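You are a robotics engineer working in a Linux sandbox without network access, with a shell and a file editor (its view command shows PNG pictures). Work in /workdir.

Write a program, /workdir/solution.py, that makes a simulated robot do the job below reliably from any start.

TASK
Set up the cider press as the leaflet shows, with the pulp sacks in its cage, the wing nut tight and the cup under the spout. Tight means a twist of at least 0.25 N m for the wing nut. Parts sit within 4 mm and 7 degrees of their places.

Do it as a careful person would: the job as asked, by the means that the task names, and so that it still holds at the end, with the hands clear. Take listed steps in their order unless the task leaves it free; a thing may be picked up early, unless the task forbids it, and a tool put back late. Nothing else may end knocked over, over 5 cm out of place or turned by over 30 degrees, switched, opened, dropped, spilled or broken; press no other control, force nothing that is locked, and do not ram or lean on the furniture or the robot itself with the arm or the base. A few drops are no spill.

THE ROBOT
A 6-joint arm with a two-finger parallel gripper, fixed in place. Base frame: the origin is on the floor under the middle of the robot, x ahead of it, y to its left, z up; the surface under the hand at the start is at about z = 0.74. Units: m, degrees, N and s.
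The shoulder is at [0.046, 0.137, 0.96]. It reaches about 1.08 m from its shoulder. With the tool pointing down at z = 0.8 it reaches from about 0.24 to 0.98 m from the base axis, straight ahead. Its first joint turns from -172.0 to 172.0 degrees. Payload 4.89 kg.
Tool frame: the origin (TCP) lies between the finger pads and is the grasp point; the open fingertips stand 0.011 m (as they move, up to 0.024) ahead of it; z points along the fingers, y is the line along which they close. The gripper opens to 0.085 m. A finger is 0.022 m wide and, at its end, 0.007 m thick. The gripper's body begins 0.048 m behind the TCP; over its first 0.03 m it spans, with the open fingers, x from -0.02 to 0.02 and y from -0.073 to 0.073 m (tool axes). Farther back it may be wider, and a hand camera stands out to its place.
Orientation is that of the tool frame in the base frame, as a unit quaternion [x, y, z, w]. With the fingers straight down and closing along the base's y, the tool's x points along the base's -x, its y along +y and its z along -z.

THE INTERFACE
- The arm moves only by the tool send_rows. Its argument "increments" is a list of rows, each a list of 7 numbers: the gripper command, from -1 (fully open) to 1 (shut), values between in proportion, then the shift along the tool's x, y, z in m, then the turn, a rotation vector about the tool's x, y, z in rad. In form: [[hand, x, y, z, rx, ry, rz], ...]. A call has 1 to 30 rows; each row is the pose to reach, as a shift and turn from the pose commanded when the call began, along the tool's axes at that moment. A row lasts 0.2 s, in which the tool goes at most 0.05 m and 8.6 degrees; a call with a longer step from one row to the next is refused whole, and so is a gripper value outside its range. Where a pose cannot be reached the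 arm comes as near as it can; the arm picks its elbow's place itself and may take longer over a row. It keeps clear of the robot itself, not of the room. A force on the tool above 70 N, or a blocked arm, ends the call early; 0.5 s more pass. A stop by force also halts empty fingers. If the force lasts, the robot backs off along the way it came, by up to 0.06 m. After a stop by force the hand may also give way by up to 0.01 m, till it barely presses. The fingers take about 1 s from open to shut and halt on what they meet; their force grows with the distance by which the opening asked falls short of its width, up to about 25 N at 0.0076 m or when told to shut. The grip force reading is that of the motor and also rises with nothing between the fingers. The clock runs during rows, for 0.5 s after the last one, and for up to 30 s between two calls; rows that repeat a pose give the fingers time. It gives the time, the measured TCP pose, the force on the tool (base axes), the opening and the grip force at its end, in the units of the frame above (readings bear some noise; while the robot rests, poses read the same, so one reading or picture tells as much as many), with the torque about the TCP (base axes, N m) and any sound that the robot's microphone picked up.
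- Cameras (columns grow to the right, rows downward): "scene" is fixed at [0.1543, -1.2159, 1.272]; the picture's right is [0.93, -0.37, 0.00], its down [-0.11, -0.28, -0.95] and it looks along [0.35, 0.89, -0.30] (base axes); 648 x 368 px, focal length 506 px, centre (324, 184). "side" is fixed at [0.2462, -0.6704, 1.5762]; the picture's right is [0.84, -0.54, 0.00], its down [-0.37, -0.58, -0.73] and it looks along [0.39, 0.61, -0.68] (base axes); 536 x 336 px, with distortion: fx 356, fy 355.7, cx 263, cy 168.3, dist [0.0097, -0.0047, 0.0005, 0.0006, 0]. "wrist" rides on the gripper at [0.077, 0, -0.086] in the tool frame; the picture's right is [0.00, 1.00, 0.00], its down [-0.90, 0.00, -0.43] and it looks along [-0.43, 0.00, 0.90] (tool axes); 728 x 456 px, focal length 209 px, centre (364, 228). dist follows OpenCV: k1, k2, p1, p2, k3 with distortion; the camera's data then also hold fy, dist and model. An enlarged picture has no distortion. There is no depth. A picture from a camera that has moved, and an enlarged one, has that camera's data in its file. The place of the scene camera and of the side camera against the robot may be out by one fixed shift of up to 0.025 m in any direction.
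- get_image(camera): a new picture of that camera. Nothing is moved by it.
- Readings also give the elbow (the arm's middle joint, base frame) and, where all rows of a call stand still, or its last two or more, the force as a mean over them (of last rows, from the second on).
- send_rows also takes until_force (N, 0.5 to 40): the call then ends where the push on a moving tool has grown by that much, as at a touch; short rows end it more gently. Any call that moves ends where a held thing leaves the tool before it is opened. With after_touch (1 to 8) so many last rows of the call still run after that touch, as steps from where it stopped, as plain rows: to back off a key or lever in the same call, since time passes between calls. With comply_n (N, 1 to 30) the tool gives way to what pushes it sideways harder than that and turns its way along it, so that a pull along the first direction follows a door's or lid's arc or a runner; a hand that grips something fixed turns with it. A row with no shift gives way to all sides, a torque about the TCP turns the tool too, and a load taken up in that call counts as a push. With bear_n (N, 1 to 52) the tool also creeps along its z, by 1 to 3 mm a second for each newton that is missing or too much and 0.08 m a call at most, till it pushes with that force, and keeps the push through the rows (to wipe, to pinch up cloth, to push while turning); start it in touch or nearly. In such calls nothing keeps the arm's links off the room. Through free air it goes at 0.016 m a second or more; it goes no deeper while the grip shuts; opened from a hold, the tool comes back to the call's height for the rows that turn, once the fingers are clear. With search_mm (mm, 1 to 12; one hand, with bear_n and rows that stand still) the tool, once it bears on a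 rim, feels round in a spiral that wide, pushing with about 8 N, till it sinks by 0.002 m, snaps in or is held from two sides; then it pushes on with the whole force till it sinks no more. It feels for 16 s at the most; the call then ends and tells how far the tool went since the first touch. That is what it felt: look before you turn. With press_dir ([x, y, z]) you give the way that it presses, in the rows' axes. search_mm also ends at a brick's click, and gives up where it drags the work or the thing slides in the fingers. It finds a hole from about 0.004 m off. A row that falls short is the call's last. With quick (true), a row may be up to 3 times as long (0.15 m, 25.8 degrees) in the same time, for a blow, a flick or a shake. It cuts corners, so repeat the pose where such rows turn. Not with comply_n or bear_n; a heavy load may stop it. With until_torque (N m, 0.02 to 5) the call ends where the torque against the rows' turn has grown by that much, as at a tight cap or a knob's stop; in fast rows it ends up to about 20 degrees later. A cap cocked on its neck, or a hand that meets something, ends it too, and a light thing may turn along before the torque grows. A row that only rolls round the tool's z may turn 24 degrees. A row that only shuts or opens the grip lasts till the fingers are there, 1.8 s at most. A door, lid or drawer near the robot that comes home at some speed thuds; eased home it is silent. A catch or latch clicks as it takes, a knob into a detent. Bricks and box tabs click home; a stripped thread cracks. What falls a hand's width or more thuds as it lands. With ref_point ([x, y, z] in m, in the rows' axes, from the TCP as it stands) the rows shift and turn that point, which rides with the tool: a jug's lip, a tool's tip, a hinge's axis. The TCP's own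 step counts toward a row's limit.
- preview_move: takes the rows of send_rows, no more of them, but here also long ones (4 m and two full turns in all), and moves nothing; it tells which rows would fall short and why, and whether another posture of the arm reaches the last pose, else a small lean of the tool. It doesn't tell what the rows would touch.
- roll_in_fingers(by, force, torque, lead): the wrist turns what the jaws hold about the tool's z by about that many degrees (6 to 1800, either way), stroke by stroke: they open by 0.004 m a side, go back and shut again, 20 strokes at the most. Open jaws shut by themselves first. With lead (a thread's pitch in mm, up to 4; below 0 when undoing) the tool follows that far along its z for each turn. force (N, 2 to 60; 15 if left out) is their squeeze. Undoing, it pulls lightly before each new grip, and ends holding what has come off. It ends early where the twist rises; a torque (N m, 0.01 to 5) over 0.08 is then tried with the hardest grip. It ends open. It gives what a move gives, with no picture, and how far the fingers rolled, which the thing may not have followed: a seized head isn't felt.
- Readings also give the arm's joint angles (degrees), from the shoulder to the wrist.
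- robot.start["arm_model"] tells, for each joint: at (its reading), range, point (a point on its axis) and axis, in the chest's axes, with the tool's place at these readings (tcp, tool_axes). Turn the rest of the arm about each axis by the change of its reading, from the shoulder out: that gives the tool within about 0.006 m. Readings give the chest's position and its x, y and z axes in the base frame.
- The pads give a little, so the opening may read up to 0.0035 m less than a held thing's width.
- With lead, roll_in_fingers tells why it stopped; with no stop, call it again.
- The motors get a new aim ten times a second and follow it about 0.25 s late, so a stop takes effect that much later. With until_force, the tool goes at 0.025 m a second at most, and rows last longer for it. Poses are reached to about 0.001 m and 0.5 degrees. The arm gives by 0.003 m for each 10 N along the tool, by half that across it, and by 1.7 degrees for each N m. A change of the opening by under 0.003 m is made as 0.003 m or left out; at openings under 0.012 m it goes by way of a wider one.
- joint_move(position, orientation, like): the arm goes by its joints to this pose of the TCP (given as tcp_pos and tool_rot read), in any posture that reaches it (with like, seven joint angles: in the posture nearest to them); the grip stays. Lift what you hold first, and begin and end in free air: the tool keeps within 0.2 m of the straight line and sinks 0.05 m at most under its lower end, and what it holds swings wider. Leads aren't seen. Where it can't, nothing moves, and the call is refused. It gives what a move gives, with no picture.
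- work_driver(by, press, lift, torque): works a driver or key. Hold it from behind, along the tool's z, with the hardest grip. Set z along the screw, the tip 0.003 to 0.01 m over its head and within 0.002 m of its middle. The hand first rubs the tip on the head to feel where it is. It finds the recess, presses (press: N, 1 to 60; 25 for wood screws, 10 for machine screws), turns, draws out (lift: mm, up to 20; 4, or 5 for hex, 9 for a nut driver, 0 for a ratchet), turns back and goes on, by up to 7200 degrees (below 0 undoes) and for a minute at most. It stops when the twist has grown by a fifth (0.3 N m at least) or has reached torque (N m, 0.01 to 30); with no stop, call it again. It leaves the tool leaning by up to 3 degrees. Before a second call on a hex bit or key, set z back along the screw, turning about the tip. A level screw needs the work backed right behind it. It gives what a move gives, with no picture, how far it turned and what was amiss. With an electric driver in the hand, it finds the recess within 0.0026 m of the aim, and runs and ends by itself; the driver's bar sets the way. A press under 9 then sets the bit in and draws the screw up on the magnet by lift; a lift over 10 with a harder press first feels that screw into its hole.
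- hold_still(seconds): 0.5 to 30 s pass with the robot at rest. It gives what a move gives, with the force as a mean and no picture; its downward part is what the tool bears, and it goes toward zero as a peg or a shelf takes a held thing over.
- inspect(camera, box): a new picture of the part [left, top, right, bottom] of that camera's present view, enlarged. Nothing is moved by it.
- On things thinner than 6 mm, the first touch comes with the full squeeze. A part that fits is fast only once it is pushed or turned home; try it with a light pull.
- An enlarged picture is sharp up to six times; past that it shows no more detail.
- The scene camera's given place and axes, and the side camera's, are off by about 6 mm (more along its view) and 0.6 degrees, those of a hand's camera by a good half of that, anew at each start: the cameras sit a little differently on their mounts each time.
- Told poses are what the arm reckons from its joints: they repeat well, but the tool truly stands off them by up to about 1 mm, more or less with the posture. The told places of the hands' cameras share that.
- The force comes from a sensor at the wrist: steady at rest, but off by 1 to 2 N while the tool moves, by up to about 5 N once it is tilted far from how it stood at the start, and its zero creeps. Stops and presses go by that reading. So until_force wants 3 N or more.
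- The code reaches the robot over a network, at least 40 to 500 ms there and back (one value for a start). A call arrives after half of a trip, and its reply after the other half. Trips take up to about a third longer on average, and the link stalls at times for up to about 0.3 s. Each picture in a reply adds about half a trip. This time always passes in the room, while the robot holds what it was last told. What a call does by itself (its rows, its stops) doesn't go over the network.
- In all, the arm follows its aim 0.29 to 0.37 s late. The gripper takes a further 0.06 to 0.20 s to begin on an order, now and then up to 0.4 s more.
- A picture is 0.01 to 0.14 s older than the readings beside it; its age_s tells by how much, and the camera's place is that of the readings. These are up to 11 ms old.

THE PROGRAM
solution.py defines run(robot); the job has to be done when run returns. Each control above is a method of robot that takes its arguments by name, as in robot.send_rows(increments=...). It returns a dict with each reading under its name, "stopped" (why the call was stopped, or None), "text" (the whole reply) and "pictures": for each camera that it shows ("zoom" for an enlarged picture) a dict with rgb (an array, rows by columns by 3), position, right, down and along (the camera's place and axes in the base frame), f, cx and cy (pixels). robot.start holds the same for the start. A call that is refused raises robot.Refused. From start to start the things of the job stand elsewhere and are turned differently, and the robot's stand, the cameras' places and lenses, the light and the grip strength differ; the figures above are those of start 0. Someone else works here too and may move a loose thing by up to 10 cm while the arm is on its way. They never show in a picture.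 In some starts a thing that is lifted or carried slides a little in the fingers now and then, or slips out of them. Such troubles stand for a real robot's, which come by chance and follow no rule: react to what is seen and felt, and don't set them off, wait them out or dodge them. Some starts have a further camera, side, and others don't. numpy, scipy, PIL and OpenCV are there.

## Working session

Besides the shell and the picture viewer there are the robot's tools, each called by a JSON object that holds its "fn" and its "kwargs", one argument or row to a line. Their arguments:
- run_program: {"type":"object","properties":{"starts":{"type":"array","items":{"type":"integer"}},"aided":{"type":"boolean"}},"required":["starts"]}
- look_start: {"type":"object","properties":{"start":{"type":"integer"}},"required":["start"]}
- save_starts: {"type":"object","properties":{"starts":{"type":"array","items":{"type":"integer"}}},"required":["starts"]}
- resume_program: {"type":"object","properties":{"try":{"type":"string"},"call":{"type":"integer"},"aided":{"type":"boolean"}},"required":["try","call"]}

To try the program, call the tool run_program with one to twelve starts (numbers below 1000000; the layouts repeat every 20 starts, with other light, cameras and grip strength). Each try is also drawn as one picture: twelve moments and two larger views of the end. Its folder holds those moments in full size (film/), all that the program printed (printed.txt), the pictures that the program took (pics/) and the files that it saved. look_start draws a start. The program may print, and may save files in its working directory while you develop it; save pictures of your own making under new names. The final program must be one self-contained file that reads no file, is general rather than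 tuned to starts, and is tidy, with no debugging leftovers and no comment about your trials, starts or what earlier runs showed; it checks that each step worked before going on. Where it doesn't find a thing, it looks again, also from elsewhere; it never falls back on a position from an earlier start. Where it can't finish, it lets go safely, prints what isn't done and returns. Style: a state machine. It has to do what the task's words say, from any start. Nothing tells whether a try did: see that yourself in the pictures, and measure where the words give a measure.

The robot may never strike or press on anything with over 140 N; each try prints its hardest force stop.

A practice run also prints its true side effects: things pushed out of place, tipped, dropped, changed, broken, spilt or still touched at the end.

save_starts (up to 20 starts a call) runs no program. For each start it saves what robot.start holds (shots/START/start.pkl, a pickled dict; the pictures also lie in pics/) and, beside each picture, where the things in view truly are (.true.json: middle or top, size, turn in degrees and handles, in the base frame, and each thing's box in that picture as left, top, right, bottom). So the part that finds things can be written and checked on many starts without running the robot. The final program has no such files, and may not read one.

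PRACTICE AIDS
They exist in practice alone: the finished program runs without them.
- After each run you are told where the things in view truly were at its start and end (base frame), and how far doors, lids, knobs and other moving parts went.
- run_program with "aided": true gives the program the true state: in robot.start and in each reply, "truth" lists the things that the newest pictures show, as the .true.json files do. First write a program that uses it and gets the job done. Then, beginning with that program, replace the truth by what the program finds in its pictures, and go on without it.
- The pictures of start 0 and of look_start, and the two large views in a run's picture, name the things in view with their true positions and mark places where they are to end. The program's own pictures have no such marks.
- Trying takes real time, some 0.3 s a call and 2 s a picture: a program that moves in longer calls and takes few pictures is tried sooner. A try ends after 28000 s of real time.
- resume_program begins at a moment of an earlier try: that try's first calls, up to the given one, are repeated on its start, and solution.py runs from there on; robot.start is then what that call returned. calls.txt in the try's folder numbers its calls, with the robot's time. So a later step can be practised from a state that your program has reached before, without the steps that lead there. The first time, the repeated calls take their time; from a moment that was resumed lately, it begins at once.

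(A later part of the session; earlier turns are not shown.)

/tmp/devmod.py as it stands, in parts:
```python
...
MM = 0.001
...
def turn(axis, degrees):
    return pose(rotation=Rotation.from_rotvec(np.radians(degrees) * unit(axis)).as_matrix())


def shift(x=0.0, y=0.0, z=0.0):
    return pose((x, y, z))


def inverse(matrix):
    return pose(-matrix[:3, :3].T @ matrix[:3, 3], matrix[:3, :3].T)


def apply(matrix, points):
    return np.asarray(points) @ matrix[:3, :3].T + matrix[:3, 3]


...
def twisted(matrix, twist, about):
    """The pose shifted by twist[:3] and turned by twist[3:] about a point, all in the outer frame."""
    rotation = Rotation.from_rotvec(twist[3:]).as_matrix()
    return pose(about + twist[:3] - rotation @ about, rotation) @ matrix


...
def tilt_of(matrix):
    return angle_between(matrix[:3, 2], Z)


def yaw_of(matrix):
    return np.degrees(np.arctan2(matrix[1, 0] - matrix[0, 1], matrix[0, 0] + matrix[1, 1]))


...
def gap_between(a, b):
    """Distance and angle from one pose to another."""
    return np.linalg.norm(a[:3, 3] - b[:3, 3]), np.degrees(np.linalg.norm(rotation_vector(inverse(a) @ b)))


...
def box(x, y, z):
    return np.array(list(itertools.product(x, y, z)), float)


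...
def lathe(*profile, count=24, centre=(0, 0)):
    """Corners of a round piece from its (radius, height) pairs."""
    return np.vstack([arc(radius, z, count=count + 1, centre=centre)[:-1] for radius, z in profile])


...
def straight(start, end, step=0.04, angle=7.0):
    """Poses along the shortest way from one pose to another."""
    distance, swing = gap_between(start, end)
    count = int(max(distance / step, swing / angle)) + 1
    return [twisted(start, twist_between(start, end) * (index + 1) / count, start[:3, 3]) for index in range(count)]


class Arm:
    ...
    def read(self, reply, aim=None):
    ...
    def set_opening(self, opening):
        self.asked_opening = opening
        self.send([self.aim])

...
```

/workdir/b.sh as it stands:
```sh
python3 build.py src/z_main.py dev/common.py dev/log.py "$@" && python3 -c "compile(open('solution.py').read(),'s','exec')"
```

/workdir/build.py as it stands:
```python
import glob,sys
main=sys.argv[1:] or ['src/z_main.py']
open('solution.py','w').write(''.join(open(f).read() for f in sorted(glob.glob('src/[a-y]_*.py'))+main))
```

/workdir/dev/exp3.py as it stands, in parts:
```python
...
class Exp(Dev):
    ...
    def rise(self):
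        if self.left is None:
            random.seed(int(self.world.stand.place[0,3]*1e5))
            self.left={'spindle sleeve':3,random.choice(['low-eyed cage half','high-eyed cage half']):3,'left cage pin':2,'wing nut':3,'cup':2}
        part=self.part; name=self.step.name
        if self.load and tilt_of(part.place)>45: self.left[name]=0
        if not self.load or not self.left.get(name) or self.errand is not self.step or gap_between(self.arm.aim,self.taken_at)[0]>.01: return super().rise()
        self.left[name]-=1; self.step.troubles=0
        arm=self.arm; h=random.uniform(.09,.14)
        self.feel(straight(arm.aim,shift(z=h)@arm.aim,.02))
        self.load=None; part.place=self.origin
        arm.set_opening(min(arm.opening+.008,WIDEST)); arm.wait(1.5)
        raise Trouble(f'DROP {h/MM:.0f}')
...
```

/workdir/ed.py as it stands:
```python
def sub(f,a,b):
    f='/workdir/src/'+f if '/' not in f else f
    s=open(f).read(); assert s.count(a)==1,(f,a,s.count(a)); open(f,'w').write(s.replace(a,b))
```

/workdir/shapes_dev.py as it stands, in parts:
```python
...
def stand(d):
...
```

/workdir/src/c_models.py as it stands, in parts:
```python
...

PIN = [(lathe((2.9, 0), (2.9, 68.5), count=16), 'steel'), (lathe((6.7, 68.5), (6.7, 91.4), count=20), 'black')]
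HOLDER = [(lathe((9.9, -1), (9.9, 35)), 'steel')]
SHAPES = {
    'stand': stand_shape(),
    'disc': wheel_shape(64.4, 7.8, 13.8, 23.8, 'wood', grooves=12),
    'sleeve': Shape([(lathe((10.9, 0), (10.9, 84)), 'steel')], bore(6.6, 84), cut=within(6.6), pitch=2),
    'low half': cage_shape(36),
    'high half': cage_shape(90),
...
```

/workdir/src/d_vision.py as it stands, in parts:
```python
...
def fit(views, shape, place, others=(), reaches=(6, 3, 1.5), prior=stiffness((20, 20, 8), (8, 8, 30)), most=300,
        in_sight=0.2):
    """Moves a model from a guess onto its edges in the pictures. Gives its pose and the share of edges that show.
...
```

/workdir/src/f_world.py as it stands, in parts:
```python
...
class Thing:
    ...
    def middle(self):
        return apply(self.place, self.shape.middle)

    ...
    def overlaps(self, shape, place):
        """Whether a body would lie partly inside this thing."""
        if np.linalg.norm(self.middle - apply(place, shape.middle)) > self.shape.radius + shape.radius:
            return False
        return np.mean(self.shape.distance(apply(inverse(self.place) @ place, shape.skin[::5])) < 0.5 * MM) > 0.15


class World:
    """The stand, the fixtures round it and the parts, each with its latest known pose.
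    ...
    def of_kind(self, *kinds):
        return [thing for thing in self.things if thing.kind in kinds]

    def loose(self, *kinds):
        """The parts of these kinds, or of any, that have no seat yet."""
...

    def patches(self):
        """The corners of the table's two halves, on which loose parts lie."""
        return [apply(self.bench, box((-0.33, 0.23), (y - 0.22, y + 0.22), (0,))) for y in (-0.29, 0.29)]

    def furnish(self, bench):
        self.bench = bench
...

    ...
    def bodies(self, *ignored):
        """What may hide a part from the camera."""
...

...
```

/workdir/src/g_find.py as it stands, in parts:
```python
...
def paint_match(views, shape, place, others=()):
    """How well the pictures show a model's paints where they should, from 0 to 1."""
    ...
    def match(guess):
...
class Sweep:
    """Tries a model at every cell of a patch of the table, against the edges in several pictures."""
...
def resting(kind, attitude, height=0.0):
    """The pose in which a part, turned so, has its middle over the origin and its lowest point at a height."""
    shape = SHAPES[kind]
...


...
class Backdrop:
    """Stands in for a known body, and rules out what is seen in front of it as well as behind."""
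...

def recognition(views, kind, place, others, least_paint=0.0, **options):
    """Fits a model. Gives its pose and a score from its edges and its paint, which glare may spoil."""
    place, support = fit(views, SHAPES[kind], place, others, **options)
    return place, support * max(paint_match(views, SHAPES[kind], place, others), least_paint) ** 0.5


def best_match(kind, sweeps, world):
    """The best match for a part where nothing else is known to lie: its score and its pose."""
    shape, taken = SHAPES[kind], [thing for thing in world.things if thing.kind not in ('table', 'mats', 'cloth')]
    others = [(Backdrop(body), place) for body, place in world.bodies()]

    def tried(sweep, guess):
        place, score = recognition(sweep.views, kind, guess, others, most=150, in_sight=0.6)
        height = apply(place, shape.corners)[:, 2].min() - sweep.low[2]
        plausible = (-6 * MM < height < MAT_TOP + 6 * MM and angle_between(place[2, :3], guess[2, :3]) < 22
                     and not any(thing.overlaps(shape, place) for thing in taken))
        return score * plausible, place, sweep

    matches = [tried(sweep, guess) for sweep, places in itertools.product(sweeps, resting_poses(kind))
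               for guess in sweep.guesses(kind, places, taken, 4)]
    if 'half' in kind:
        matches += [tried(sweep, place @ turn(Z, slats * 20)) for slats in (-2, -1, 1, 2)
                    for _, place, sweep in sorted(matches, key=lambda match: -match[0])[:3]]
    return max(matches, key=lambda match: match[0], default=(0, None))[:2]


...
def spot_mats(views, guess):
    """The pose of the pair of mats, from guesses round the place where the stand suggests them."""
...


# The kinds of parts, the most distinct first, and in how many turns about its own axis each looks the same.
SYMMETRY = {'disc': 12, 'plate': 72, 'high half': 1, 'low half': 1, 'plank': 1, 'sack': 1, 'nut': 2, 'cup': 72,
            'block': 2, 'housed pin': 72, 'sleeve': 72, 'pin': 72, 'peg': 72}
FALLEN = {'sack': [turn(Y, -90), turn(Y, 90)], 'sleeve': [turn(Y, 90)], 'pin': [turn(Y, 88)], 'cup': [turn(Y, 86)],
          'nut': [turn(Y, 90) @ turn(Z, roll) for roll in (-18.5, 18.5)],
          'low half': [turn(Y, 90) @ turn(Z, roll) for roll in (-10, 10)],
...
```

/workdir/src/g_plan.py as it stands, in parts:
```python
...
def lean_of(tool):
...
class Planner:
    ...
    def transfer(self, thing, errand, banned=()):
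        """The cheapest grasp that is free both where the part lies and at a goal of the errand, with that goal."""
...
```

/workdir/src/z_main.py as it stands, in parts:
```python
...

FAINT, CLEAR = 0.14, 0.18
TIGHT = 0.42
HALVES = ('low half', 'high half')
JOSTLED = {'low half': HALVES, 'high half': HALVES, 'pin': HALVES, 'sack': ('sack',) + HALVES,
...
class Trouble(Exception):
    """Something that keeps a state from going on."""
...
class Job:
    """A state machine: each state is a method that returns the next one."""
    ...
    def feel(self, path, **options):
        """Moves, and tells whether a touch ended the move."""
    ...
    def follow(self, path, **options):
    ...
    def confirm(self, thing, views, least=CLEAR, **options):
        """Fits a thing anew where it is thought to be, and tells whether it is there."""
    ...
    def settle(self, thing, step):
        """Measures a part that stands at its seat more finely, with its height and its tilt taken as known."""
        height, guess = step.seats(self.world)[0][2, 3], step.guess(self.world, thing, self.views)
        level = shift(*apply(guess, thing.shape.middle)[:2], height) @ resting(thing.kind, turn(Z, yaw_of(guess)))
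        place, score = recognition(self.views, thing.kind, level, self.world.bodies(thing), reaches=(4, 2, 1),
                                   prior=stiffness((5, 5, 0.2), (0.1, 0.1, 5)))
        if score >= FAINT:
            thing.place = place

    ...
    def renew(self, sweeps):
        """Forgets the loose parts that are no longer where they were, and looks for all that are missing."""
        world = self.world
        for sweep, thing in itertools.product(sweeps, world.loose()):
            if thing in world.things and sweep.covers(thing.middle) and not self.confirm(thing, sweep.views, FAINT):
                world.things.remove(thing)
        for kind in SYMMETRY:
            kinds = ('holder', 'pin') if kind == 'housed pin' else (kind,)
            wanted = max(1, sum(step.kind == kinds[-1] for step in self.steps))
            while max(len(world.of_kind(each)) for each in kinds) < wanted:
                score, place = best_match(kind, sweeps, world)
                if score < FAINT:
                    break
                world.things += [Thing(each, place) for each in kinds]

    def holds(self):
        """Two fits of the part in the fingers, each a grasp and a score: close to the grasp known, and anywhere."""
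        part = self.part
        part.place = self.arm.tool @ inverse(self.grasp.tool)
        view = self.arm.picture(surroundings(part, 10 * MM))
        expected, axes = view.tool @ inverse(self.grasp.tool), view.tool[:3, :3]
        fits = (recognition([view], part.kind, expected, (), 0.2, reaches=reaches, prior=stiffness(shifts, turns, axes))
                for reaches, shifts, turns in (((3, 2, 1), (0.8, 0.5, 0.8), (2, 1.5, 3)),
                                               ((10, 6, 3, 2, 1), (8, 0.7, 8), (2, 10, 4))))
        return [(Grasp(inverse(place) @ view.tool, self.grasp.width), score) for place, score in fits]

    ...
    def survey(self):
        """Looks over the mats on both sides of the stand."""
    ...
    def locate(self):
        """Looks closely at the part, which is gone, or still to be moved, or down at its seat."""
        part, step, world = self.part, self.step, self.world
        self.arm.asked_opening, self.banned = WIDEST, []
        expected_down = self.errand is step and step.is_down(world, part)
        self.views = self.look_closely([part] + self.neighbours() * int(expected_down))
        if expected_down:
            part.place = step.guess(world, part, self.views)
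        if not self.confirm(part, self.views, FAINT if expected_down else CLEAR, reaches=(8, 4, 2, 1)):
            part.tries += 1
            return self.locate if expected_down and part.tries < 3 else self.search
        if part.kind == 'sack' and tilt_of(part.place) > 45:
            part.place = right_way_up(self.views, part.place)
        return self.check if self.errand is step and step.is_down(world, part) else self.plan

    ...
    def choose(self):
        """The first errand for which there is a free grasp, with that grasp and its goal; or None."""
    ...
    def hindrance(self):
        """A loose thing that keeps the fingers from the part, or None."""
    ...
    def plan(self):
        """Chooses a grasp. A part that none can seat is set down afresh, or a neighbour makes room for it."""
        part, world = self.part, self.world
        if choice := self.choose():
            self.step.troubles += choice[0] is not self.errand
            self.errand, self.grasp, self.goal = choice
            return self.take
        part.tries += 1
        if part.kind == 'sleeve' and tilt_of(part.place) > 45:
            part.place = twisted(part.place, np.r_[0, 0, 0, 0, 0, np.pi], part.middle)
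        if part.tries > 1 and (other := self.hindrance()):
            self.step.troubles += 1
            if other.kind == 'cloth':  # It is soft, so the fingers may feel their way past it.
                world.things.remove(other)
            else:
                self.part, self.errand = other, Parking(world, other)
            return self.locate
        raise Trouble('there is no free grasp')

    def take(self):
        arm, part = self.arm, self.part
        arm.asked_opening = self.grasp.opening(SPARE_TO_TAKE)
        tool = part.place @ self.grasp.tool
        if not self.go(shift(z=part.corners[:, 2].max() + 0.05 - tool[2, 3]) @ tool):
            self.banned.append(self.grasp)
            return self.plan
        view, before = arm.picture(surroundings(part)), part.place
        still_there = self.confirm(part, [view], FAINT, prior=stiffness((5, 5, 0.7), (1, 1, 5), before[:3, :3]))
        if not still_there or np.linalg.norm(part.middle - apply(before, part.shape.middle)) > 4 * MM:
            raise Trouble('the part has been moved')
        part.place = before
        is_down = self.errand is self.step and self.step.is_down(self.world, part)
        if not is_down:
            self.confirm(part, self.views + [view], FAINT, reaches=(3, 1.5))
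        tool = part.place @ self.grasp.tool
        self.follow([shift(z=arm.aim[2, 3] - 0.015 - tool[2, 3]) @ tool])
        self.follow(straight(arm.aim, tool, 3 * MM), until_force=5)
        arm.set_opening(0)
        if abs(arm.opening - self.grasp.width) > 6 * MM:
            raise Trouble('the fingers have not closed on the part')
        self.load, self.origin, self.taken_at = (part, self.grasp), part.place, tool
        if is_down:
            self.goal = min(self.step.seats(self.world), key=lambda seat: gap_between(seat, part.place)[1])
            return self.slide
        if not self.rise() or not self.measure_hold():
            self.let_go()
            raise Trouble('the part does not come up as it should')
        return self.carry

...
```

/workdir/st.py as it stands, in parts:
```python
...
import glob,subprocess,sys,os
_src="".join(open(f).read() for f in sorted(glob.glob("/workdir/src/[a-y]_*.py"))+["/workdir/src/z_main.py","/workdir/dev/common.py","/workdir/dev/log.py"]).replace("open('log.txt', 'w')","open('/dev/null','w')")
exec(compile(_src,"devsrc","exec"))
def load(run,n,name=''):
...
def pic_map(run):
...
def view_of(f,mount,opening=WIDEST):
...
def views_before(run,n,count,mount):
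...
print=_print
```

```bash
cd /workdir && cat > e1.py <<'E'
from ed import sub
sub('c_models.py',"count=16), 'steel'), (lathe((6.7, 68.5)","count=16), 'mirror'), (lathe((6.7, 68.5)")
sub('g_find.py','''    place, support = fit(views, SHAPES[kind], place, others, **options)
    return place, support * max(paint_match(views, SHAPES[kind], place, others), least_paint) ** 0.5
''','''    place, support = fit(views, SHAPES[kind], guess, others, **options)
    if SYMMETRY[kind] == ALL_ROUND:
        place = place @ turn(Z, -yaw_of(inverse(guess) @ place))
    return place, support * max(paint_match(views, SHAPES[kind], place, others), least_paint) ** 0.5
''')
sub('g_find.py',"def recognition(views, kind, place, others,","def recognition(views, kind, guess, others,")
sub('g_find.py','''SYMMETRY = {'disc': 12, 'plate': 72, 'high half': 1, 'low half': 1, 'plank': 1, 'sack': 1, 'nut': 2, 'cup': 72,
            'block': 2, 'housed pin': 72, 'sleeve': 72, 'pin': 72, 'peg': 72}''','''ALL_ROUND = 72
SYMMETRY = {'disc': 12, 'plate': ALL_ROUND, 'high half': 1, 'low half': 1, 'plank': 1, 'sack': 1, 'nut': 2,
            'cup': ALL_ROUND, 'block': 2, **dict.fromkeys(('housed pin', 'sleeve', 'pin', 'peg'), ALL_ROUND)}''')
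sub('g_find.py','''    shape, taken = SHAPES[kind], [thing for thing in world.things if thing.kind not in ('table', 'mats', 'cloth')]
    others = [(Backdrop(body), place) for body, place in world.bodies()]
''','''    shape, ignored = SHAPES[kind], world.of_kind('table', 'mats', 'cloth', 'holder' * (kind == 'housed pin'))
    taken = [thing for thing in world.things if thing not in ignored]
    others = [(Backdrop(body), place) for body, place in world.bodies(*ignored)]
''')
sub('z_main.py','''            kinds = ('holder', 'pin') if kind == 'housed pin' else (kind,)
            wanted = max(1, sum(step.kind == kinds[-1] for step in self.steps))
            while max(len(world.of_kind(each)) for each in kinds) < wanted:
                score, place = best_match(kind, sweeps, world)
                if score < FAINT:
                    break
                world.things += [Thing(each, place) for each in kinds]
''','''            bare = kind.removeprefix('housed ')
            while len(world.of_kind(bare)) < max(1, sum(step.kind == bare for step in self.steps)):
                score, place = best_match(kind, sweeps, world)
                if score < FAINT:
                    break
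                world.things.append(Thing(bare, place))
                if bare != kind and not any(holder.overlaps(holder.shape, place) for holder in world.of_kind('holder')):
                    world.things.append(Thing('holder', place))
''')
sub('z_main.py','''        if not self.confirm(part, self.views, FAINT if expected_down else CLEAR, reaches=(8, 4, 2, 1)):
''','''        bars = {'least': FAINT, 'least_paint': GLARE} if expected_down else {}
        if not self.confirm(part, self.views, reaches=(8, 4, 2, 1), **bars):
''')
sub('z_main.py','''        place, score = recognition(self.views, thing.kind, level, self.world.bodies(thing), reaches=(4, 2, 1),
''','''        place, score = recognition(self.views, thing.kind, level, self.world.bodies(thing), GLARE, reaches=(4, 2, 1),
''')
sub('z_main.py',"expected, (), 0.2, reaches","expected, (), GLARE, reaches")
sub('z_main.py',"FAINT, CLEAR = 0.14, 0.18\n","FAINT, CLEAR = 0.14, 0.18  # scores of a fit\nGLARE = 0.2  # the least that paint counts for where a part is expected\n")
sub('z_main.py',"TIGHT = 0.42\n","TIGHT = 0.42  # N m\n")
sub('z_main.py','''        self.follow(straight(arm.aim, tool, 3 * MM), until_force=5)
        arm.set_opening(0)
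        if abs(arm.opening - self.grasp.width)''','''        if self.feel(straight(arm.aim, tool, 3 * MM), until_force=5):
            if arm.tool[2, 3] > tool[2, 3] + 3 * MM:
                raise Trouble('the hand has met something')
            self.follow([shift(z=MM) @ arm.aim])
        arm.set_opening(0)
        if abs(arm.opening - self.grasp.width)''')
E
python3 e1.py; python3 --version; grep -h -B3 'slipped out' runs/0[12]*/log.txt runs/03*/log.txt | grep -v '^--' | cut -c1-170 | grep -v '^>  ' | tail -50
```

```text
Python 3.13.15
  #56 t124 send1  p[693.3 -61.2 787. ] F[ 2.8 -0.5  1.3] T[0.03, 0.38, 0.08] gap28.1 g42  mean force: [2.63, -0.37, 1.53]
  #57 t126 send9 {'until_force': 12} p[693.1 -60.8 817.6] F[ 2.5 -0.4  0.7] T[-0.03, 0.31, 0.06] gap0.0 g23 stopped in row 7: the held thing left the tool; the commanded 
>>! drain disc: the part has slipped out of the fingers
  #338 t446 send7 {'until_force': 8} p[599.6 193.9 910.4] F[-1.3 -0.5 -0.5] T[0.0, -0.11, 0.04] gap49.7 g0  
  #339 t448 send1  p[599.7 193.9 910.8] F[-1.5 -0.8  2.4] T[0.01, -0.06, 0.03] gap43.6 g41  mean force: [-1.38, -0.72, 1.2]
  #340 t450 send3  p[591.7 175.9 955.4] F[-0.8  0.1 -1.8] T[-0.2, -0.01, 0.04] gap25.2 g1 stopped in row 3: the held thing left the tool; the commanded pose is now the me
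TRIAL trouble the part has slipped out of the fingers 18 30 48
  #450 t569 send7 {'until_force': 8} p[597.4 193.3 915.3] F[-0.8 -0.6  0. ] T[0.06, -0.05, 0.02] gap50.0 g0  
  #451 t571 send1  p[597.9 193.1 916. ] F[-1.3 -0.8  0.1] T[0.07, -0.16, 0.05] gap41.9 g41  mean force: [-0.76, -0.62, 0.11]
  #452 t573 send3  p[592.1 180.5 956.6] F[-0.8 -0.6 -0.8] T[0.0, -0.03, 0.04] gap23.9 g1 stopped in row 3: the held thing left the tool; the commanded pose is now the mea
TRIAL trouble the part has slipped out of the fingers 23 20 53
  #837 t980 send7 {'until_force': 8} p[590.7 180.9 915.1] F[-1.2 -0.1 -0.9] T[-0.08, -0.08, 0.07] gap50.0 g0  
  #838 t982 send1  p[590.8 181.2 915.7] F[-1.4 -0.1 -0.6] T[-0.03, -0.11, 0.11] gap41.6 g41  mean force: [-1.03, -0.04, -0.38]
  #839 t984 send2  p[591.5 171.  956. ] F[-1.3 -0.4 -1. ] T[-0.06, -0.1, 0.06] gap30.4 g1 stopped in row 2: the held thing left the tool; the commanded pose is now the me
TRIAL trouble the part has slipped out of the fingers 18 30 53
  #876 t1024 send7 {'until_force': 8} p[586.6 179.9 910.3] F[-1.5 -0.1 -0.5] T[-0.05, -0.09, 0.1] gap50.8 g0  
  #877 t1026 send1  p[586.8 180.  910.7] F[-1.6 -0.3 -0.7] T[-0.05, -0.11, 0.08] gap43.6 g41  mean force: [-1.34, -0.33, -0.42]
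  #878 t1028 send2  p[591.6 171.2 956.4] F[-1.1  0.1 -1.4] T[-0.11, -0.08, 0.05] gap24.8 g1 stopped in row 2: the held thing left the tool; the commanded pose is now the 
TRIAL trouble the part has slipped out of the fingers 18 30 48
  #577 t1033 send9 {'until_force': 5} p[ 729.9 -230.4  784. ] F[-0.2  0.   0.6] T[-0.02, 0.0, 0.02] gap45.2 g0  
  #578 t1034 send1  p[ 729.8 -230.3  784.1] F[-0.7  0.2  0.3] T[-0.02, -0.19, 0.02] gap31.1 g41  mean force: [-0.38, 0.16, 0.95]
  #579 t1036 send25 {'until_force': 12} p[ 730.  -230.4  816.7] F[-0.2  0.2 -0.4] T[-0.03, -0.02, 0.01] gap0.0 g18 stopped in row 7: the held thing left the tool; the com
>>! thrust plate: the part has slipped out of the fingers
  #633 t1128 send13 {'until_force': 5} p[ 638.2 -275.   781.3] F[-0.4  0.   0.5] T[-0.01, -0.06, 0.03] gap46.1 g0  
  #634 t1130 send1  p[ 637.9 -274.8  781.4] F[ 0.3 -0.7  0.9] T[0.0, 0.03, 0.03] gap32.0 g42  mean force: [0.05, -0.58, 0.8]
  #635 t1134 send25 {'until_force': 12} p[ 637.4 -274.1  868.8] F[ 0.3  0.1 -0.5] T[-0.05, 0.07, -0.01] gap0.0 g18 stopped in row 18: the held thing left the tool; the co
>>! wing nut: the part has slipped out of the fingers
  #55 t121 send8 {'until_force': 5} p[ 695.7 -139.8  787.4] F[ 1.1  1.3 -3.5] T[0.06, -0.17, -0.1] gap41.6 g0  
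  #56 t123 send1  p[ 695.7 -139.8  787.4] F[ 0.9  1.3 -3.6] T[0.1, -0.22, -0.12] gap27.3 g34  mean force: [1.36, 1.23, -3.63]
  #57 t129 send25 {'until_force': 12} p[ 695.3 -139.9  910.1] F[ 1.2  1.3 -4. ] T[0.12, -0.21, -0.1] gap0.0 g14 stopped in row 25: the held thing left the tool; the comma
>>! drain disc: the part has slipped out of the fingers
== carry far pulp sack #518 t972
  #520 t976 send16  p[ 700.6 -169.2  927.8] F[ 1.7  1.7 -4.6] T[0.2, -0.37, -0.13] gap26.8 g2 stopped in row 14: the held thing left the tool; the commanded pose is now t
>>! far pulp sack: the part has slipped out of the fingers
  #548 t1021 send14 {'until_force': 5} p[395.4 451.1 785.3] F[-0.1 -0.2  1. ] T[0.01, -0.03, -0.03] gap85.3 g0  
  #549 t1024 send1  p[395.6 451.3 785.4] F[-0.5  0.2  0.9] T[-0.05, -0.1, -0.04] gap69.9 g34  mean force: [-0.64, -0.19, 0.89]
  #550 t1026 send28 {'until_force': 12} p[395.6 451.4 812.6] F[-0.9  0.2  0.7] T[-0.01, -0.14, -0.06] gap42.1 g1 stopped in row 6: the held thing left the tool; the comma
>>! far pulp sack: the part has slipped out of the fingers
  #406 t651 send9 {'until_force': 5} p[ 731.8 -329.4  784.7] F[0.1 0.5 0.6] T[-0.07, -0.01, 0.02] gap45.2 g0  
  #407 t653 send1  p[ 731.5 -329.8  784.7] F[0.5 0.5 0.5] T[-0.13, 0.11, 0.0] gap31.2 g37  mean force: [-0.22, 0.02, 0.5]
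  #408 t654 send3  p[ 731.3 -329.9  828.1] F[ 0.1 -0.3 -0.1] T[0.03, -0.01, -0.01] gap0.0 g7 stopped in row 3: the held thing left the tool; the commanded pose is now the
>>! thrust plate: the part has slipped out of the fingers
  #498 t796 send12 {'until_force': 5} p[577.2 209.  799.8] F[ 0.4 -0.1 -0.7] T[0.01, 0.05, 0.0] gap64.3 g0  
  #499 t798 send1  p[577.2 209.1 800. ] F[-0.4 -0.7  3.3] T[0.1, -0.05, 0.0] gap50.8 g36  mean force: [-0.14, 0.01, 1.7]
  #500 t800 send6  p[576.6 208.6 908.6] F[ 0.   0.6 -0.4] T[-0.09, -0.03, -0.02] gap26.8 g1 stopped in row 6: the held thing left the tool; the commanded pose is now the 
>>! cup: the part has slipped out of the fingers
  #208 t344 send10 {'until_force': 5} p[672.9 218.2 841.1] F[ 0.8  0.3 -0.6] T[-0.05, 0.09, 0.02] gap35.5 g0  
  #209 t346 send1  p[672.9 218.1 841.1] F[ 1.4  0.  -0.1] T[-0.01, 0.17, -0.01] gap21.6 g21  mean force: [1.08, -0.07, -0.27]
  #210 t347 send7  p[672.8 218.  904.9] F[ 0.9  0.  -1.3] T[0.0, 0.11, -0.01] gap0.0 g17 stopped in row 4: the held thing left the tool; the commanded pose is now the mea
>>! spindle sleeve: the part has slipped out of the fingers
```

```bash
cd /workdir && export OMP_NUM_THREADS=1 && cat > e1.py <<'E'
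from ed import sub
sub('g_find.py','''    shape, ignored = SHAPES[kind], world.of_kind('table', 'mats', 'cloth', 'holder' * (kind == 'housed pin'))
''','''    shape, ignored = SHAPES[kind], world.of_kind('table', 'mats', 'cloth')
    if kind == 'housed pin':
        ignored += world.of_kind('holder')
''')
E
python3 e1.py; cat > t1.py <<'E'
exec(open('st.py').read())
run='031_start68'
job=load(run,606,'search'); views=views_before(run,615,3,job.arm.mount)
w=job.world; w.things.remove(job.part)
patch = box((-0.2, 0.2), (-0.18, 0.18), (0,)) + np.r_[job.part.middle[:2], w.table]
Job.renew(job,[Sweep(views,patch,w.table)]) if 0 else None
j=Job.__new__(Job); j.__dict__.update(job.__dict__); j.renew([Sweep(views,patch,w.table)])
print([(t.kind,(t.middle/MM).round(),round(tilt_of(t.place))) for t in w.of_kind('pin','holder','peg')])
pin=w.of_kind('pin')[-1]
v2=views_before(run,606,2,job.arm.mount)
p,s=recognition(v2,'pin',pin.place,w.bodies(pin),reaches=(8,4,2,1)); print(s,tilt_of(p),apply(p,pin.shape.middle)/MM)
# empty holder must not give a pin
job=load(run,675,'survey'); views=views_before(run,693,3,job.arm.mount); w=job.world
sw=Sweep(views,w.patches()[1],w.table)
print([(t.kind,(t.middle/MM).round()) for t in w.of_kind('pin','holder')])
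r=best_match('housed pin',[sw],w); print(r[0],r[1][:3,3]/MM); w.things.append(Thing('pin',r[1]))
for k in ('housed pin','pin'):
    r=best_match(k,[sw],w); print(k,r[0],r[1][:3,3]/MM)
run='031_start71'
for n in (159,232):
    job=load(run,n,'locate'); part=job.part
    axis=part.place[:3,2]
    for flip in (0,180):
        part.place=shift(*part.middle[:2],job.world.table+.012)@resting('sleeve',turn(Z,flip+np.degrees(np.arctan2(axis[1],axis[0])))@turn(Y,90))
        j=Job.__new__(Job); j.__dict__.update(job.__dict__); c=j.choose()
        print(n,flip,c and (type(c[0]).__name__,lean_of(part.place@c[1].tool),lean_of(c[2]@c[1].tool)), None if c else j.hindrance() and j.hindrance().kind)
E
timeout 560 python3 -u t1.py
```

```text
[('holder', array([751., 161., 769.]), 2), ('holder', array([701., 161., 769.]), 2), ('pin', array([700., 158., 798.]), 2), ('peg', array([646., 161., 762.]), 3), ('pin', array([751., 161., 799.]), 5)]
0.6617504483751655 5.283206417314298 [750.7 162.7 796.8]
[('holder', array([751., 161., 769.])), ('holder', array([701., 161., 769.])), ('pin', array([633.,  87., 897.]))]
0.3454400283095421 [751.3 159.9 752.5]
housed pin 0.1491186804643339 [701.1 160.4 752.8]
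pin 0.03885108258917729 [459.6 339.1 753.8]
159 0 None low half
159 180 ('Step', np.float64(19.999999999999993), np.float64(69.85030416492697)) None
232 0 ('Step', np.float64(40.00000000000002), np.float64(49.833816621528236)) None
232 180 ('Step', np.float64(29.99999999999998), np.float64(60.13817049151683)) None
```

```bash
cd /workdir && export OMP_NUM_THREADS=1 && cat > e1.py <<'E'
from ed import sub
sub('z_main.py','''        for kind in SYMMETRY:
            bare = kind.removeprefix('housed ')
            while len(world.of_kind(bare)) < max(1, sum(step.kind == bare for step in self.steps)):
                score, place = best_match(kind, sweeps, world)
                if score < FAINT:
                    break
                world.things.append(Thing(bare, place))
                if bare != kind and not any(holder.overlaps(holder.shape, place) for holder in world.of_kind('holder')):
                    world.things.append(Thing('holder', place))
''','''        for kind in SEARCH_ORDER:
            models = ('pin', 'housed pin') if kind == 'pin' else (kind,)
            while len(world.of_kind(kind)) < max(1, sum(step.kind == kind for step in self.steps)):
                score, place = max((best_match(model, sweeps, world) for model in models), key=lambda match: match[0])
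                if score < FAINT:
                    break
                world.add(kind, place)
''')
sub('f_world.py','''    def patches(self):''','''    def add(self, kind, place):
        """Takes note of a part. A pin that stands upright does so in a holder."""
        self.things.append(Thing(kind, place))
        if kind == 'pin' and tilt_of(place) < 20:
            if not any(gap_between(holder.place, place)[0] < 0.02 for holder in self.of_kind('holder')):
                self.things.append(Thing('holder', shift(*place[:3, 3])))

    def patches(self):''')
sub('g_find.py','''# The kinds of parts, the most distinct first, and in how many turns about its own axis each looks the same.
ALL_ROUND = 72
SYMMETRY = {'disc': 12, 'plate': ALL_ROUND, 'high half': 1, 'low half': 1, 'plank': 1, 'sack': 1, 'nut': 2,
            'cup': ALL_ROUND, 'block': 2, **dict.fromkeys(('housed pin', 'sleeve', 'pin', 'peg'), ALL_ROUND)}
''','''# The most distinct kinds are looked for first.
SEARCH_ORDER = ('disc', 'plate', 'high half', 'low half', 'plank', 'sack', 'nut', 'cup', 'block', 'pin', 'sleeve', 'peg')
# In how many turns about its own axis each looks the same.
ALL_ROUND = 72
SYMMETRY = {'disc': 12, 'high half': 1, 'low half': 1, 'plank': 1, 'sack': 1, 'nut': 2, 'block': 2,
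            **dict.fromkeys(('plate', 'cup', 'housed pin', 'pin', 'sleeve', 'peg'), ALL_ROUND)}
# How parts lie once they have fallen over.
''')
sub('z_main.py','''        part, world = self.part, self.world
        if choice := self.choose():''','''        part, world = self.part, self.world
        if part.kind == 'sleeve' and tilt_of(part.place) > 45 and not self.planner.transfer(part, self.errand):
            part.place = twisted(part.place, np.r_[0, 0, 0, 0, 0, np.pi], part.middle)  # Either end may be its top.
        if choice := self.choose():''')
sub('z_main.py','''        if part.kind == 'sleeve' and tilt_of(part.place) > 45:
            part.place = twisted(part.place, np.r_[0, 0, 0, 0, 0, np.pi], part.middle)
        if part.tries > 1''','''        if part.tries > 1''')
E
python3 e1.py; cat > t1.py <<'E'
exec(open('st.py').read())
import time
SHAPES['mat']=SHAPES['mats']
for r in sorted(glob.glob('runs/02[68-9]*')+glob.glob('runs/03*')):
    run=os.path.basename(r)
    fs=sorted(glob.glob(r+'/state_*survey.pkl'))
    if not fs: continue
    n=int(os.path.basename(fs[0]).split('_')[1])
    job=load(run,n,'survey'); m=pic_map(run)
    views=[view_of(m[k],job.arm.mount) for k in sorted(m) if k>n][:6]
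    w=job.world=World(job.world.stand.place); t=time.time()
    w.furnish(spot_mats(views,w.bench)); sc=[]
    add=w.add; bm=best_match
    def best_match(k,*a):
        r=bm(k,*a); sc.append(f'{k[:7]}:{r[0]:.2f}') if k in('pin','housed pin','sleeve','peg') or r[0]<.25 else 0; return r
    Job.renew(job,[Sweep(v,p,w.table) for v,p in zip((views[:3],views[3:]),w.patches())]); best_match=bm
    print(run,len(w.loose()),[((t.place-w.bench)[:3,3]/MM).round().tolist() for t in w.of_kind('holder')],*sc,f'{time.time()-t:.0f}s')
E
timeout 570 python3 -u t1.py
```

```text
026_start49 15 [[129.0, 156.0, 12.0], [78.0, 159.0, 11.0]] pin:0.25 housed :0.36 pin:0.22 housed :0.34 sleeve:0.42 peg:0.11 46s
026_start57 15 [[126.0, 163.0, 14.0], [76.0, 164.0, 14.0]] sack:0.20 pin:0.19 housed :0.27 pin:0.16 housed :0.24 sleeve:0.33 peg:0.27 44s
026_start58 15 [[130.0, 165.0, 13.0], [81.0, 165.0, 12.0]] pin:0.24 housed :0.34 pin:0.24 housed :0.30 sleeve:0.40 peg:0.13 45s
026_start65 15 [[83.0, 173.0, 15.0], [133.0, 178.0, 15.0]] block:0.25 pin:0.22 housed :0.32 pin:0.22 housed :0.33 sleeve:0.46 peg:0.10 47s
028_start60 15 [[127.0, 180.0, 13.0], [77.0, 177.0, 13.0]] pin:0.25 housed :0.38 pin:0.23 housed :0.36 sleeve:0.44 peg:0.27 44s
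028_start63 15 [[79.0, 165.0, 17.0], [129.0, 165.0, 16.0]] low hal:0.23 sack:0.21 nut:0.23 pin:0.19 housed :0.30 pin:0.18 housed :0.31 sleeve:0.36 peg:0.12 45s
028_start66 15 [[80.0, 165.0, 13.0], [130.0, 164.0, 13.0]] pin:0.24 housed :0.39 pin:0.24 housed :0.39 sleeve:0.42 peg:0.14 44s
028_start79 15 [[80.0, 166.0, 13.0], [130.0, 166.0, 13.0]] pin:0.30 housed :0.46 pin:0.30 housed :0.39 sleeve:0.53 peg:0.37 45s
029_start62 15 [[131.0, 165.0, 13.0], [80.0, 165.0, 13.0]] pin:0.26 housed :0.41 pin:0.25 housed :0.35 sleeve:0.44 peg:0.21 45s
029_start64 15 [[130.0, 165.0, 13.0], [80.0, 165.0, 13.0]] pin:0.27 housed :0.40 pin:0.26 housed :0.35 sleeve:0.50 peg:0.37 45s
030_start68 15 [[132.0, 165.0, 12.0], [81.0, 165.0, 12.0]] pin:0.25 housed :0.41 pin:0.25 housed :0.38 sleeve:0.52 peg:0.15 44s
030_start71 15 [[81.0, 165.0, 13.0], [131.0, 165.0, 14.0]] pin:0.24 housed :0.39 pin:0.28 housed :0.40 sleeve:0.48 peg:0.07 46s
```

```bash
cd /workdir && sed -i "s/'left cage pin':2,'wing nut':3,'cup':2/'left cage pin':2,'wing nut':3,'cup':3/" dev/exp3.py && sh b.sh dev/exp3.py
```

```text
(no output)
```

{"fn": "run_program", "kwargs": {
  "starts": [71,72,77],
  "aided": true
}}

```text
start 71: the program ran to its end; ended at 1738 s after 1032 calls; force stops 0; side effects: none; picture: runs/032_start71/film.png
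truly, at the start (base frame, m): cider press stand middle [0.6, 0.145, 0.863], turned -90.0 degrees; drain disc middle [0.705, -0.06, 0.764], turned -90.0 degrees; spindle sleeve middle [0.728, 0.352, 0.794], turned -15.0 degrees; low eyed cage half middle [0.719, 0.49, 0.802], turned -90.0 degrees; high eyed cage half middle [0.608, 0.536, 0.802], turned -92.0 degrees; cage pin middle [0.749, 0.308, 0.798], turned -90.0 degrees; apple pulp sack middle [0.463, 0.536, 0.787], turned 128.0 degrees; half moon plank middle [0.564, -0.062, 0.767], turned -90.0 degrees; pressing block middle [0.484, -0.062, 0.765], turned 0.0 degrees; cage pin middle [0.699, 0.308, 0.798], turned -90.0 degrees; apple pulp sack middle [0.497, 0.373, 0.787], turned -90.0 degrees; half moon plank middle [0.564, -0.228, 0.767], turned -90.0 degrees; pressing block middle [0.385, -0.118, 0.753], turned -88.0 degrees; thrust plate middle [0.731, -0.28, 0.763], turned -65.0 degrees; cider cup middle [0.575, 0.31, 0.776], turned -90.0 degrees; wing nut middle [0.64, -0.23, 0.768], turned -90.0 degrees
truly, at the end (base frame, m): cider press stand middle [0.6, 0.145, 0.863], turned -90.0 degrees; drain disc middle [0.633, 0.145, 0.842], turned -60.0 degrees; spindle sleeve middle [0.632, 0.145, 0.896], turned -66.0 degrees; low eyed cage half middle [0.667, 0.144, 0.88], turned -89.0 degrees; high eyed cage half middle [0.601, 0.143, 0.88], turned 94.0 degrees; cage pin middle [0.639, 0.058, 0.899], turned -44.0 degrees; apple pulp sack middle [0.67, 0.144, 0.873], turned -90.0 degrees; half moon plank middle [0.738, -0.076, 0.767], turned -84.0 degrees; pressing block middle [0.484, -0.062, 0.765], turned 0.0 degrees; cage pin middle [0.629, 0.231, 0.898], turned -175.0 degrees; apple pulp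 sack middle [0.595, 0.146, 0.873], turned 92.0 degrees; half moon plank middle [0.564, -0.228, 0.767], turned -90.0 degrees; pressing block middle [0.385, -0.118, 0.753], turned -88.0 degrees; thrust plate middle [0.731, -0.28, 0.763], turned -65.0 degrees; cider cup middle [0.575, 0.31, 0.776], turned -90.0 degrees; wing nut middle [0.64, -0.23, 0.768], turned -90.0 degrees
spindle sleeve: DROP 97
spindle sleeve: the part has slipped out of the fingers
spindle sleeve: DROP 95
high-eyed cage half: DROP 139
high-eyed cage half: DROP 122
high-eyed cage half: DROP 95
left cage pin: DROP 128
left cage pin: DROP 100
far plank: the stand has been moved
far plank: the stand has been moved
far plank: the stand has been moved
far plank: the stand has been moved
far plank: the stand has been moved
far plank: the stand has been moved
far plank: the stand has been moved
far plank: the stand has been moved
far plank: the stand has been moved
far plank: the stand has been moved
far plank: the stand has been moved
far plank: the part has slipped out of the fingers
Not done: the far plank is not in place; the near plank is not in place; the left block is not in place; the right block is not in place; the thrust plate is not in place; the wing nut is not in place; the cup is not in place; the wing nut is not tight

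start 72: the program ran to its end; ended at 561 s after 334 calls; force stops 0; side effects: cp cage low was dropped, not set down; cp sleeve was dropped, not set down; picture: runs/032_start72/film.png
truly, at the start (base frame, m): cider press stand middle [0.614, 0.101, 0.863], turned -93.0 degrees; drain disc middle [0.705, -0.11, 0.764], turned -90.0 degrees; spindle sleeve middle [0.715, 0.328, 0.794], turned 175.0 degrees; low eyed cage half middle [0.718, 0.457, 0.802], turned -87.0 degrees; high eyed cage half middle [0.601, 0.452, 0.802], turned -87.0 degrees; cage pin middle [0.757, 0.278, 0.798], turned -87.0 degrees; apple pulp sack middle [0.466, 0.551, 0.787], turned -35.0 degrees; half moon plank middle [0.564, -0.112, 0.767], turned -90.0 degrees; pressing block middle [0.484, -0.112, 0.765], turned 0.0 degrees; cage pin middle [0.707, 0.275, 0.798], turned -87.0 degrees; apple pulp sack middle [0.481, 0.29, 0.787], turned 178.0 degrees; half moon plank middle [0.564, -0.278, 0.767], turned -90.0 degrees; pressing block middle [0.412, -0.336, 0.753], turned -153.0 degrees; thrust plate middle [0.73, -0.28, 0.763], turned -90.0 degrees; cider cup middle [0.598, 0.301, 0.776], turned 177.0 degrees; wing nut middle [0.64, -0.28, 0.768], turned -90.0 degrees
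truly, at the end (base frame, m): cider press stand middle [0.614, 0.101, 0.863], turned -93.0 degrees; drain disc middle [0.645, 0.099, 0.842], turned -64.0 degrees; spindle sleeve middle [0.647, 0.099, 0.896], turned 127.0 degrees; low eyed cage half middle [0.839, 0.464, 0.782], turned -92.0 degrees; high eyed cage half middle [0.601, 0.452, 0.802], turned -87.0 degrees; cage pin middle [0.757, 0.278, 0.798], turned -87.0 degrees; apple pulp sack middle [0.466, 0.551, 0.787], turned -35.0 degrees; half moon plank middle [0.564, -0.112, 0.767], turned -90.0 degrees; pressing block middle [0.484, -0.112, 0.765], turned 0.0 degrees; cage pin middle [0.707, 0.275, 0.798], turned -87.0 degrees; apple pulp sack middle [0.481, 0.29, 0.787], turned 178.0 degrees; half moon plank middle [0.564, -0.278, 0.767], turned -90.0 degrees; pressing block middle [0.412, -0.336, 0.753], turned -153.0 degrees; thrust plate middle [0.73, -0.28, 0.763], turned -90.0 degrees; cider cup middle [0.699, 0.374, 0.776], turned 176.0 degrees; wing nut middle [0.64, -0.28, 0.768], turned -90.0 degrees
spindle sleeve: DROP 107
spindle sleeve: DROP 114
spindle sleeve: DROP 110
low-eyed cage half: DROP 134
low-eyed cage half: there is no free grasp
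low-eyed cage half: there is no free grasp
low-eyed cage half: there is no free grasp
low-eyed cage half: there is no free grasp
low-eyed cage half: there is no free grasp
Not done: the low-eyed cage half is not in place; the high-eyed cage half is not in place; the left cage pin is not in place; the right cage pin is not in place; the far pulp sack is not in place; the near pulp sack is not in place; the far plank is not in place; the near plank is not in place; the left block is not in place; the right block is not in place; the thrust plate is not in place; the wing nut is not in place; the cup is not in place; the wing nut is not tight

start 77: the program ran to its end; ended at 1218 s after 659 calls; force stops 0; side effects: none; picture: runs/032_start77/film.png
truly, at the start (base frame, m): cider press stand middle [0.602, 0.046, 0.863], turned -88.0 degrees; drain disc middle [0.705, -0.16, 0.764], turned -90.0 degrees; spindle sleeve middle [0.66, 0.251, 0.794], turned 1.0 degrees; low eyed cage half middle [0.719, 0.39, 0.802], turned -90.0 degrees; high eyed cage half middle [0.602, 0.39, 0.802], turned -90.0 degrees; cage pin middle [0.749, 0.208, 0.798], turned -90.0 degrees; apple pulp sack middle [0.412, 0.443, 0.775], turned -21.0 degrees; half moon plank middle [0.564, -0.162, 0.767], turned -90.0 degrees; pressing block middle [0.484, -0.162, 0.765], turned 0.0 degrees; cage pin middle [0.699, 0.208, 0.798], turned -90.0 degrees; apple pulp sack middle [0.405, 0.268, 0.763], turned -99.0 degrees; half moon plank middle [0.515, -0.32, 0.767], turned 56.0 degrees; pressing block middle [0.401, -0.352, 0.753], turned 147.0 degrees; thrust plate middle [0.729, -0.301, 0.763], turned -100.0 degrees; cider cup middle [0.575, 0.21, 0.776], turned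 -90.0 degrees; wing nut middle [0.63, -0.384, 0.768], turned 93.0 degrees
truly, at the end (base frame, m): cider press stand middle [0.604, 0.043, 0.863], turned -89.0 degrees; drain disc middle [0.637, 0.044, 0.842], turned -90.0 degrees; spindle sleeve middle [0.635, 0.044, 0.896], turned 54.0 degrees; low eyed cage half middle [0.862, 0.4, 0.782], turned -86.0 degrees; high eyed cage half middle [0.621, 0.384, 0.802], turned -90.0 degrees; cage pin middle [0.749, 0.208, 0.798], turned -90.0 degrees; apple pulp sack middle [0.412, 0.443, 0.775], turned -21.0 degrees; half moon plank middle [0.564, -0.162, 0.767], turned -90.0 degrees; pressing block middle [0.484, -0.162, 0.765], turned 0.0 degrees; cage pin middle [0.699, 0.208, 0.798], turned -90.0 degrees; apple pulp sack middle [0.405, 0.268, 0.763], turned -99.0 degrees; half moon plank middle [0.515, -0.32, 0.767], turned 56.0 degrees; pressing block middle [0.401, -0.352, 0.753], turned 147.0 degrees; thrust plate middle [0.729, -0.301, 0.763], turned -100.0 degrees; cider cup middle [0.574, 0.208, 0.776], turned -89.0 degrees; wing nut middle [0.63, -0.384, 0.768], turned 93.0 degrees
spindle sleeve: DROP 110
spindle sleeve: DROP 92
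spindle sleeve: DROP 100
spindle sleeve: there is no free grasp
low-eyed cage half: DROP 107
low-eyed cage half: DROP 97
low-eyed cage half: there is no free grasp
Not done: the low-eyed cage half is not in place; the high-eyed cage half is not in place; the left cage pin is not in place; the right cage pin is not in place; the far pulp sack is not in place; the near pulp sack is not in place; the far plank is not in place; the near plank is not in place; the left block is not in place; the right block is not in place; the thrust plate is not in place; the wing nut is not in place; the cup is not in place; the wing nut is not tight
```

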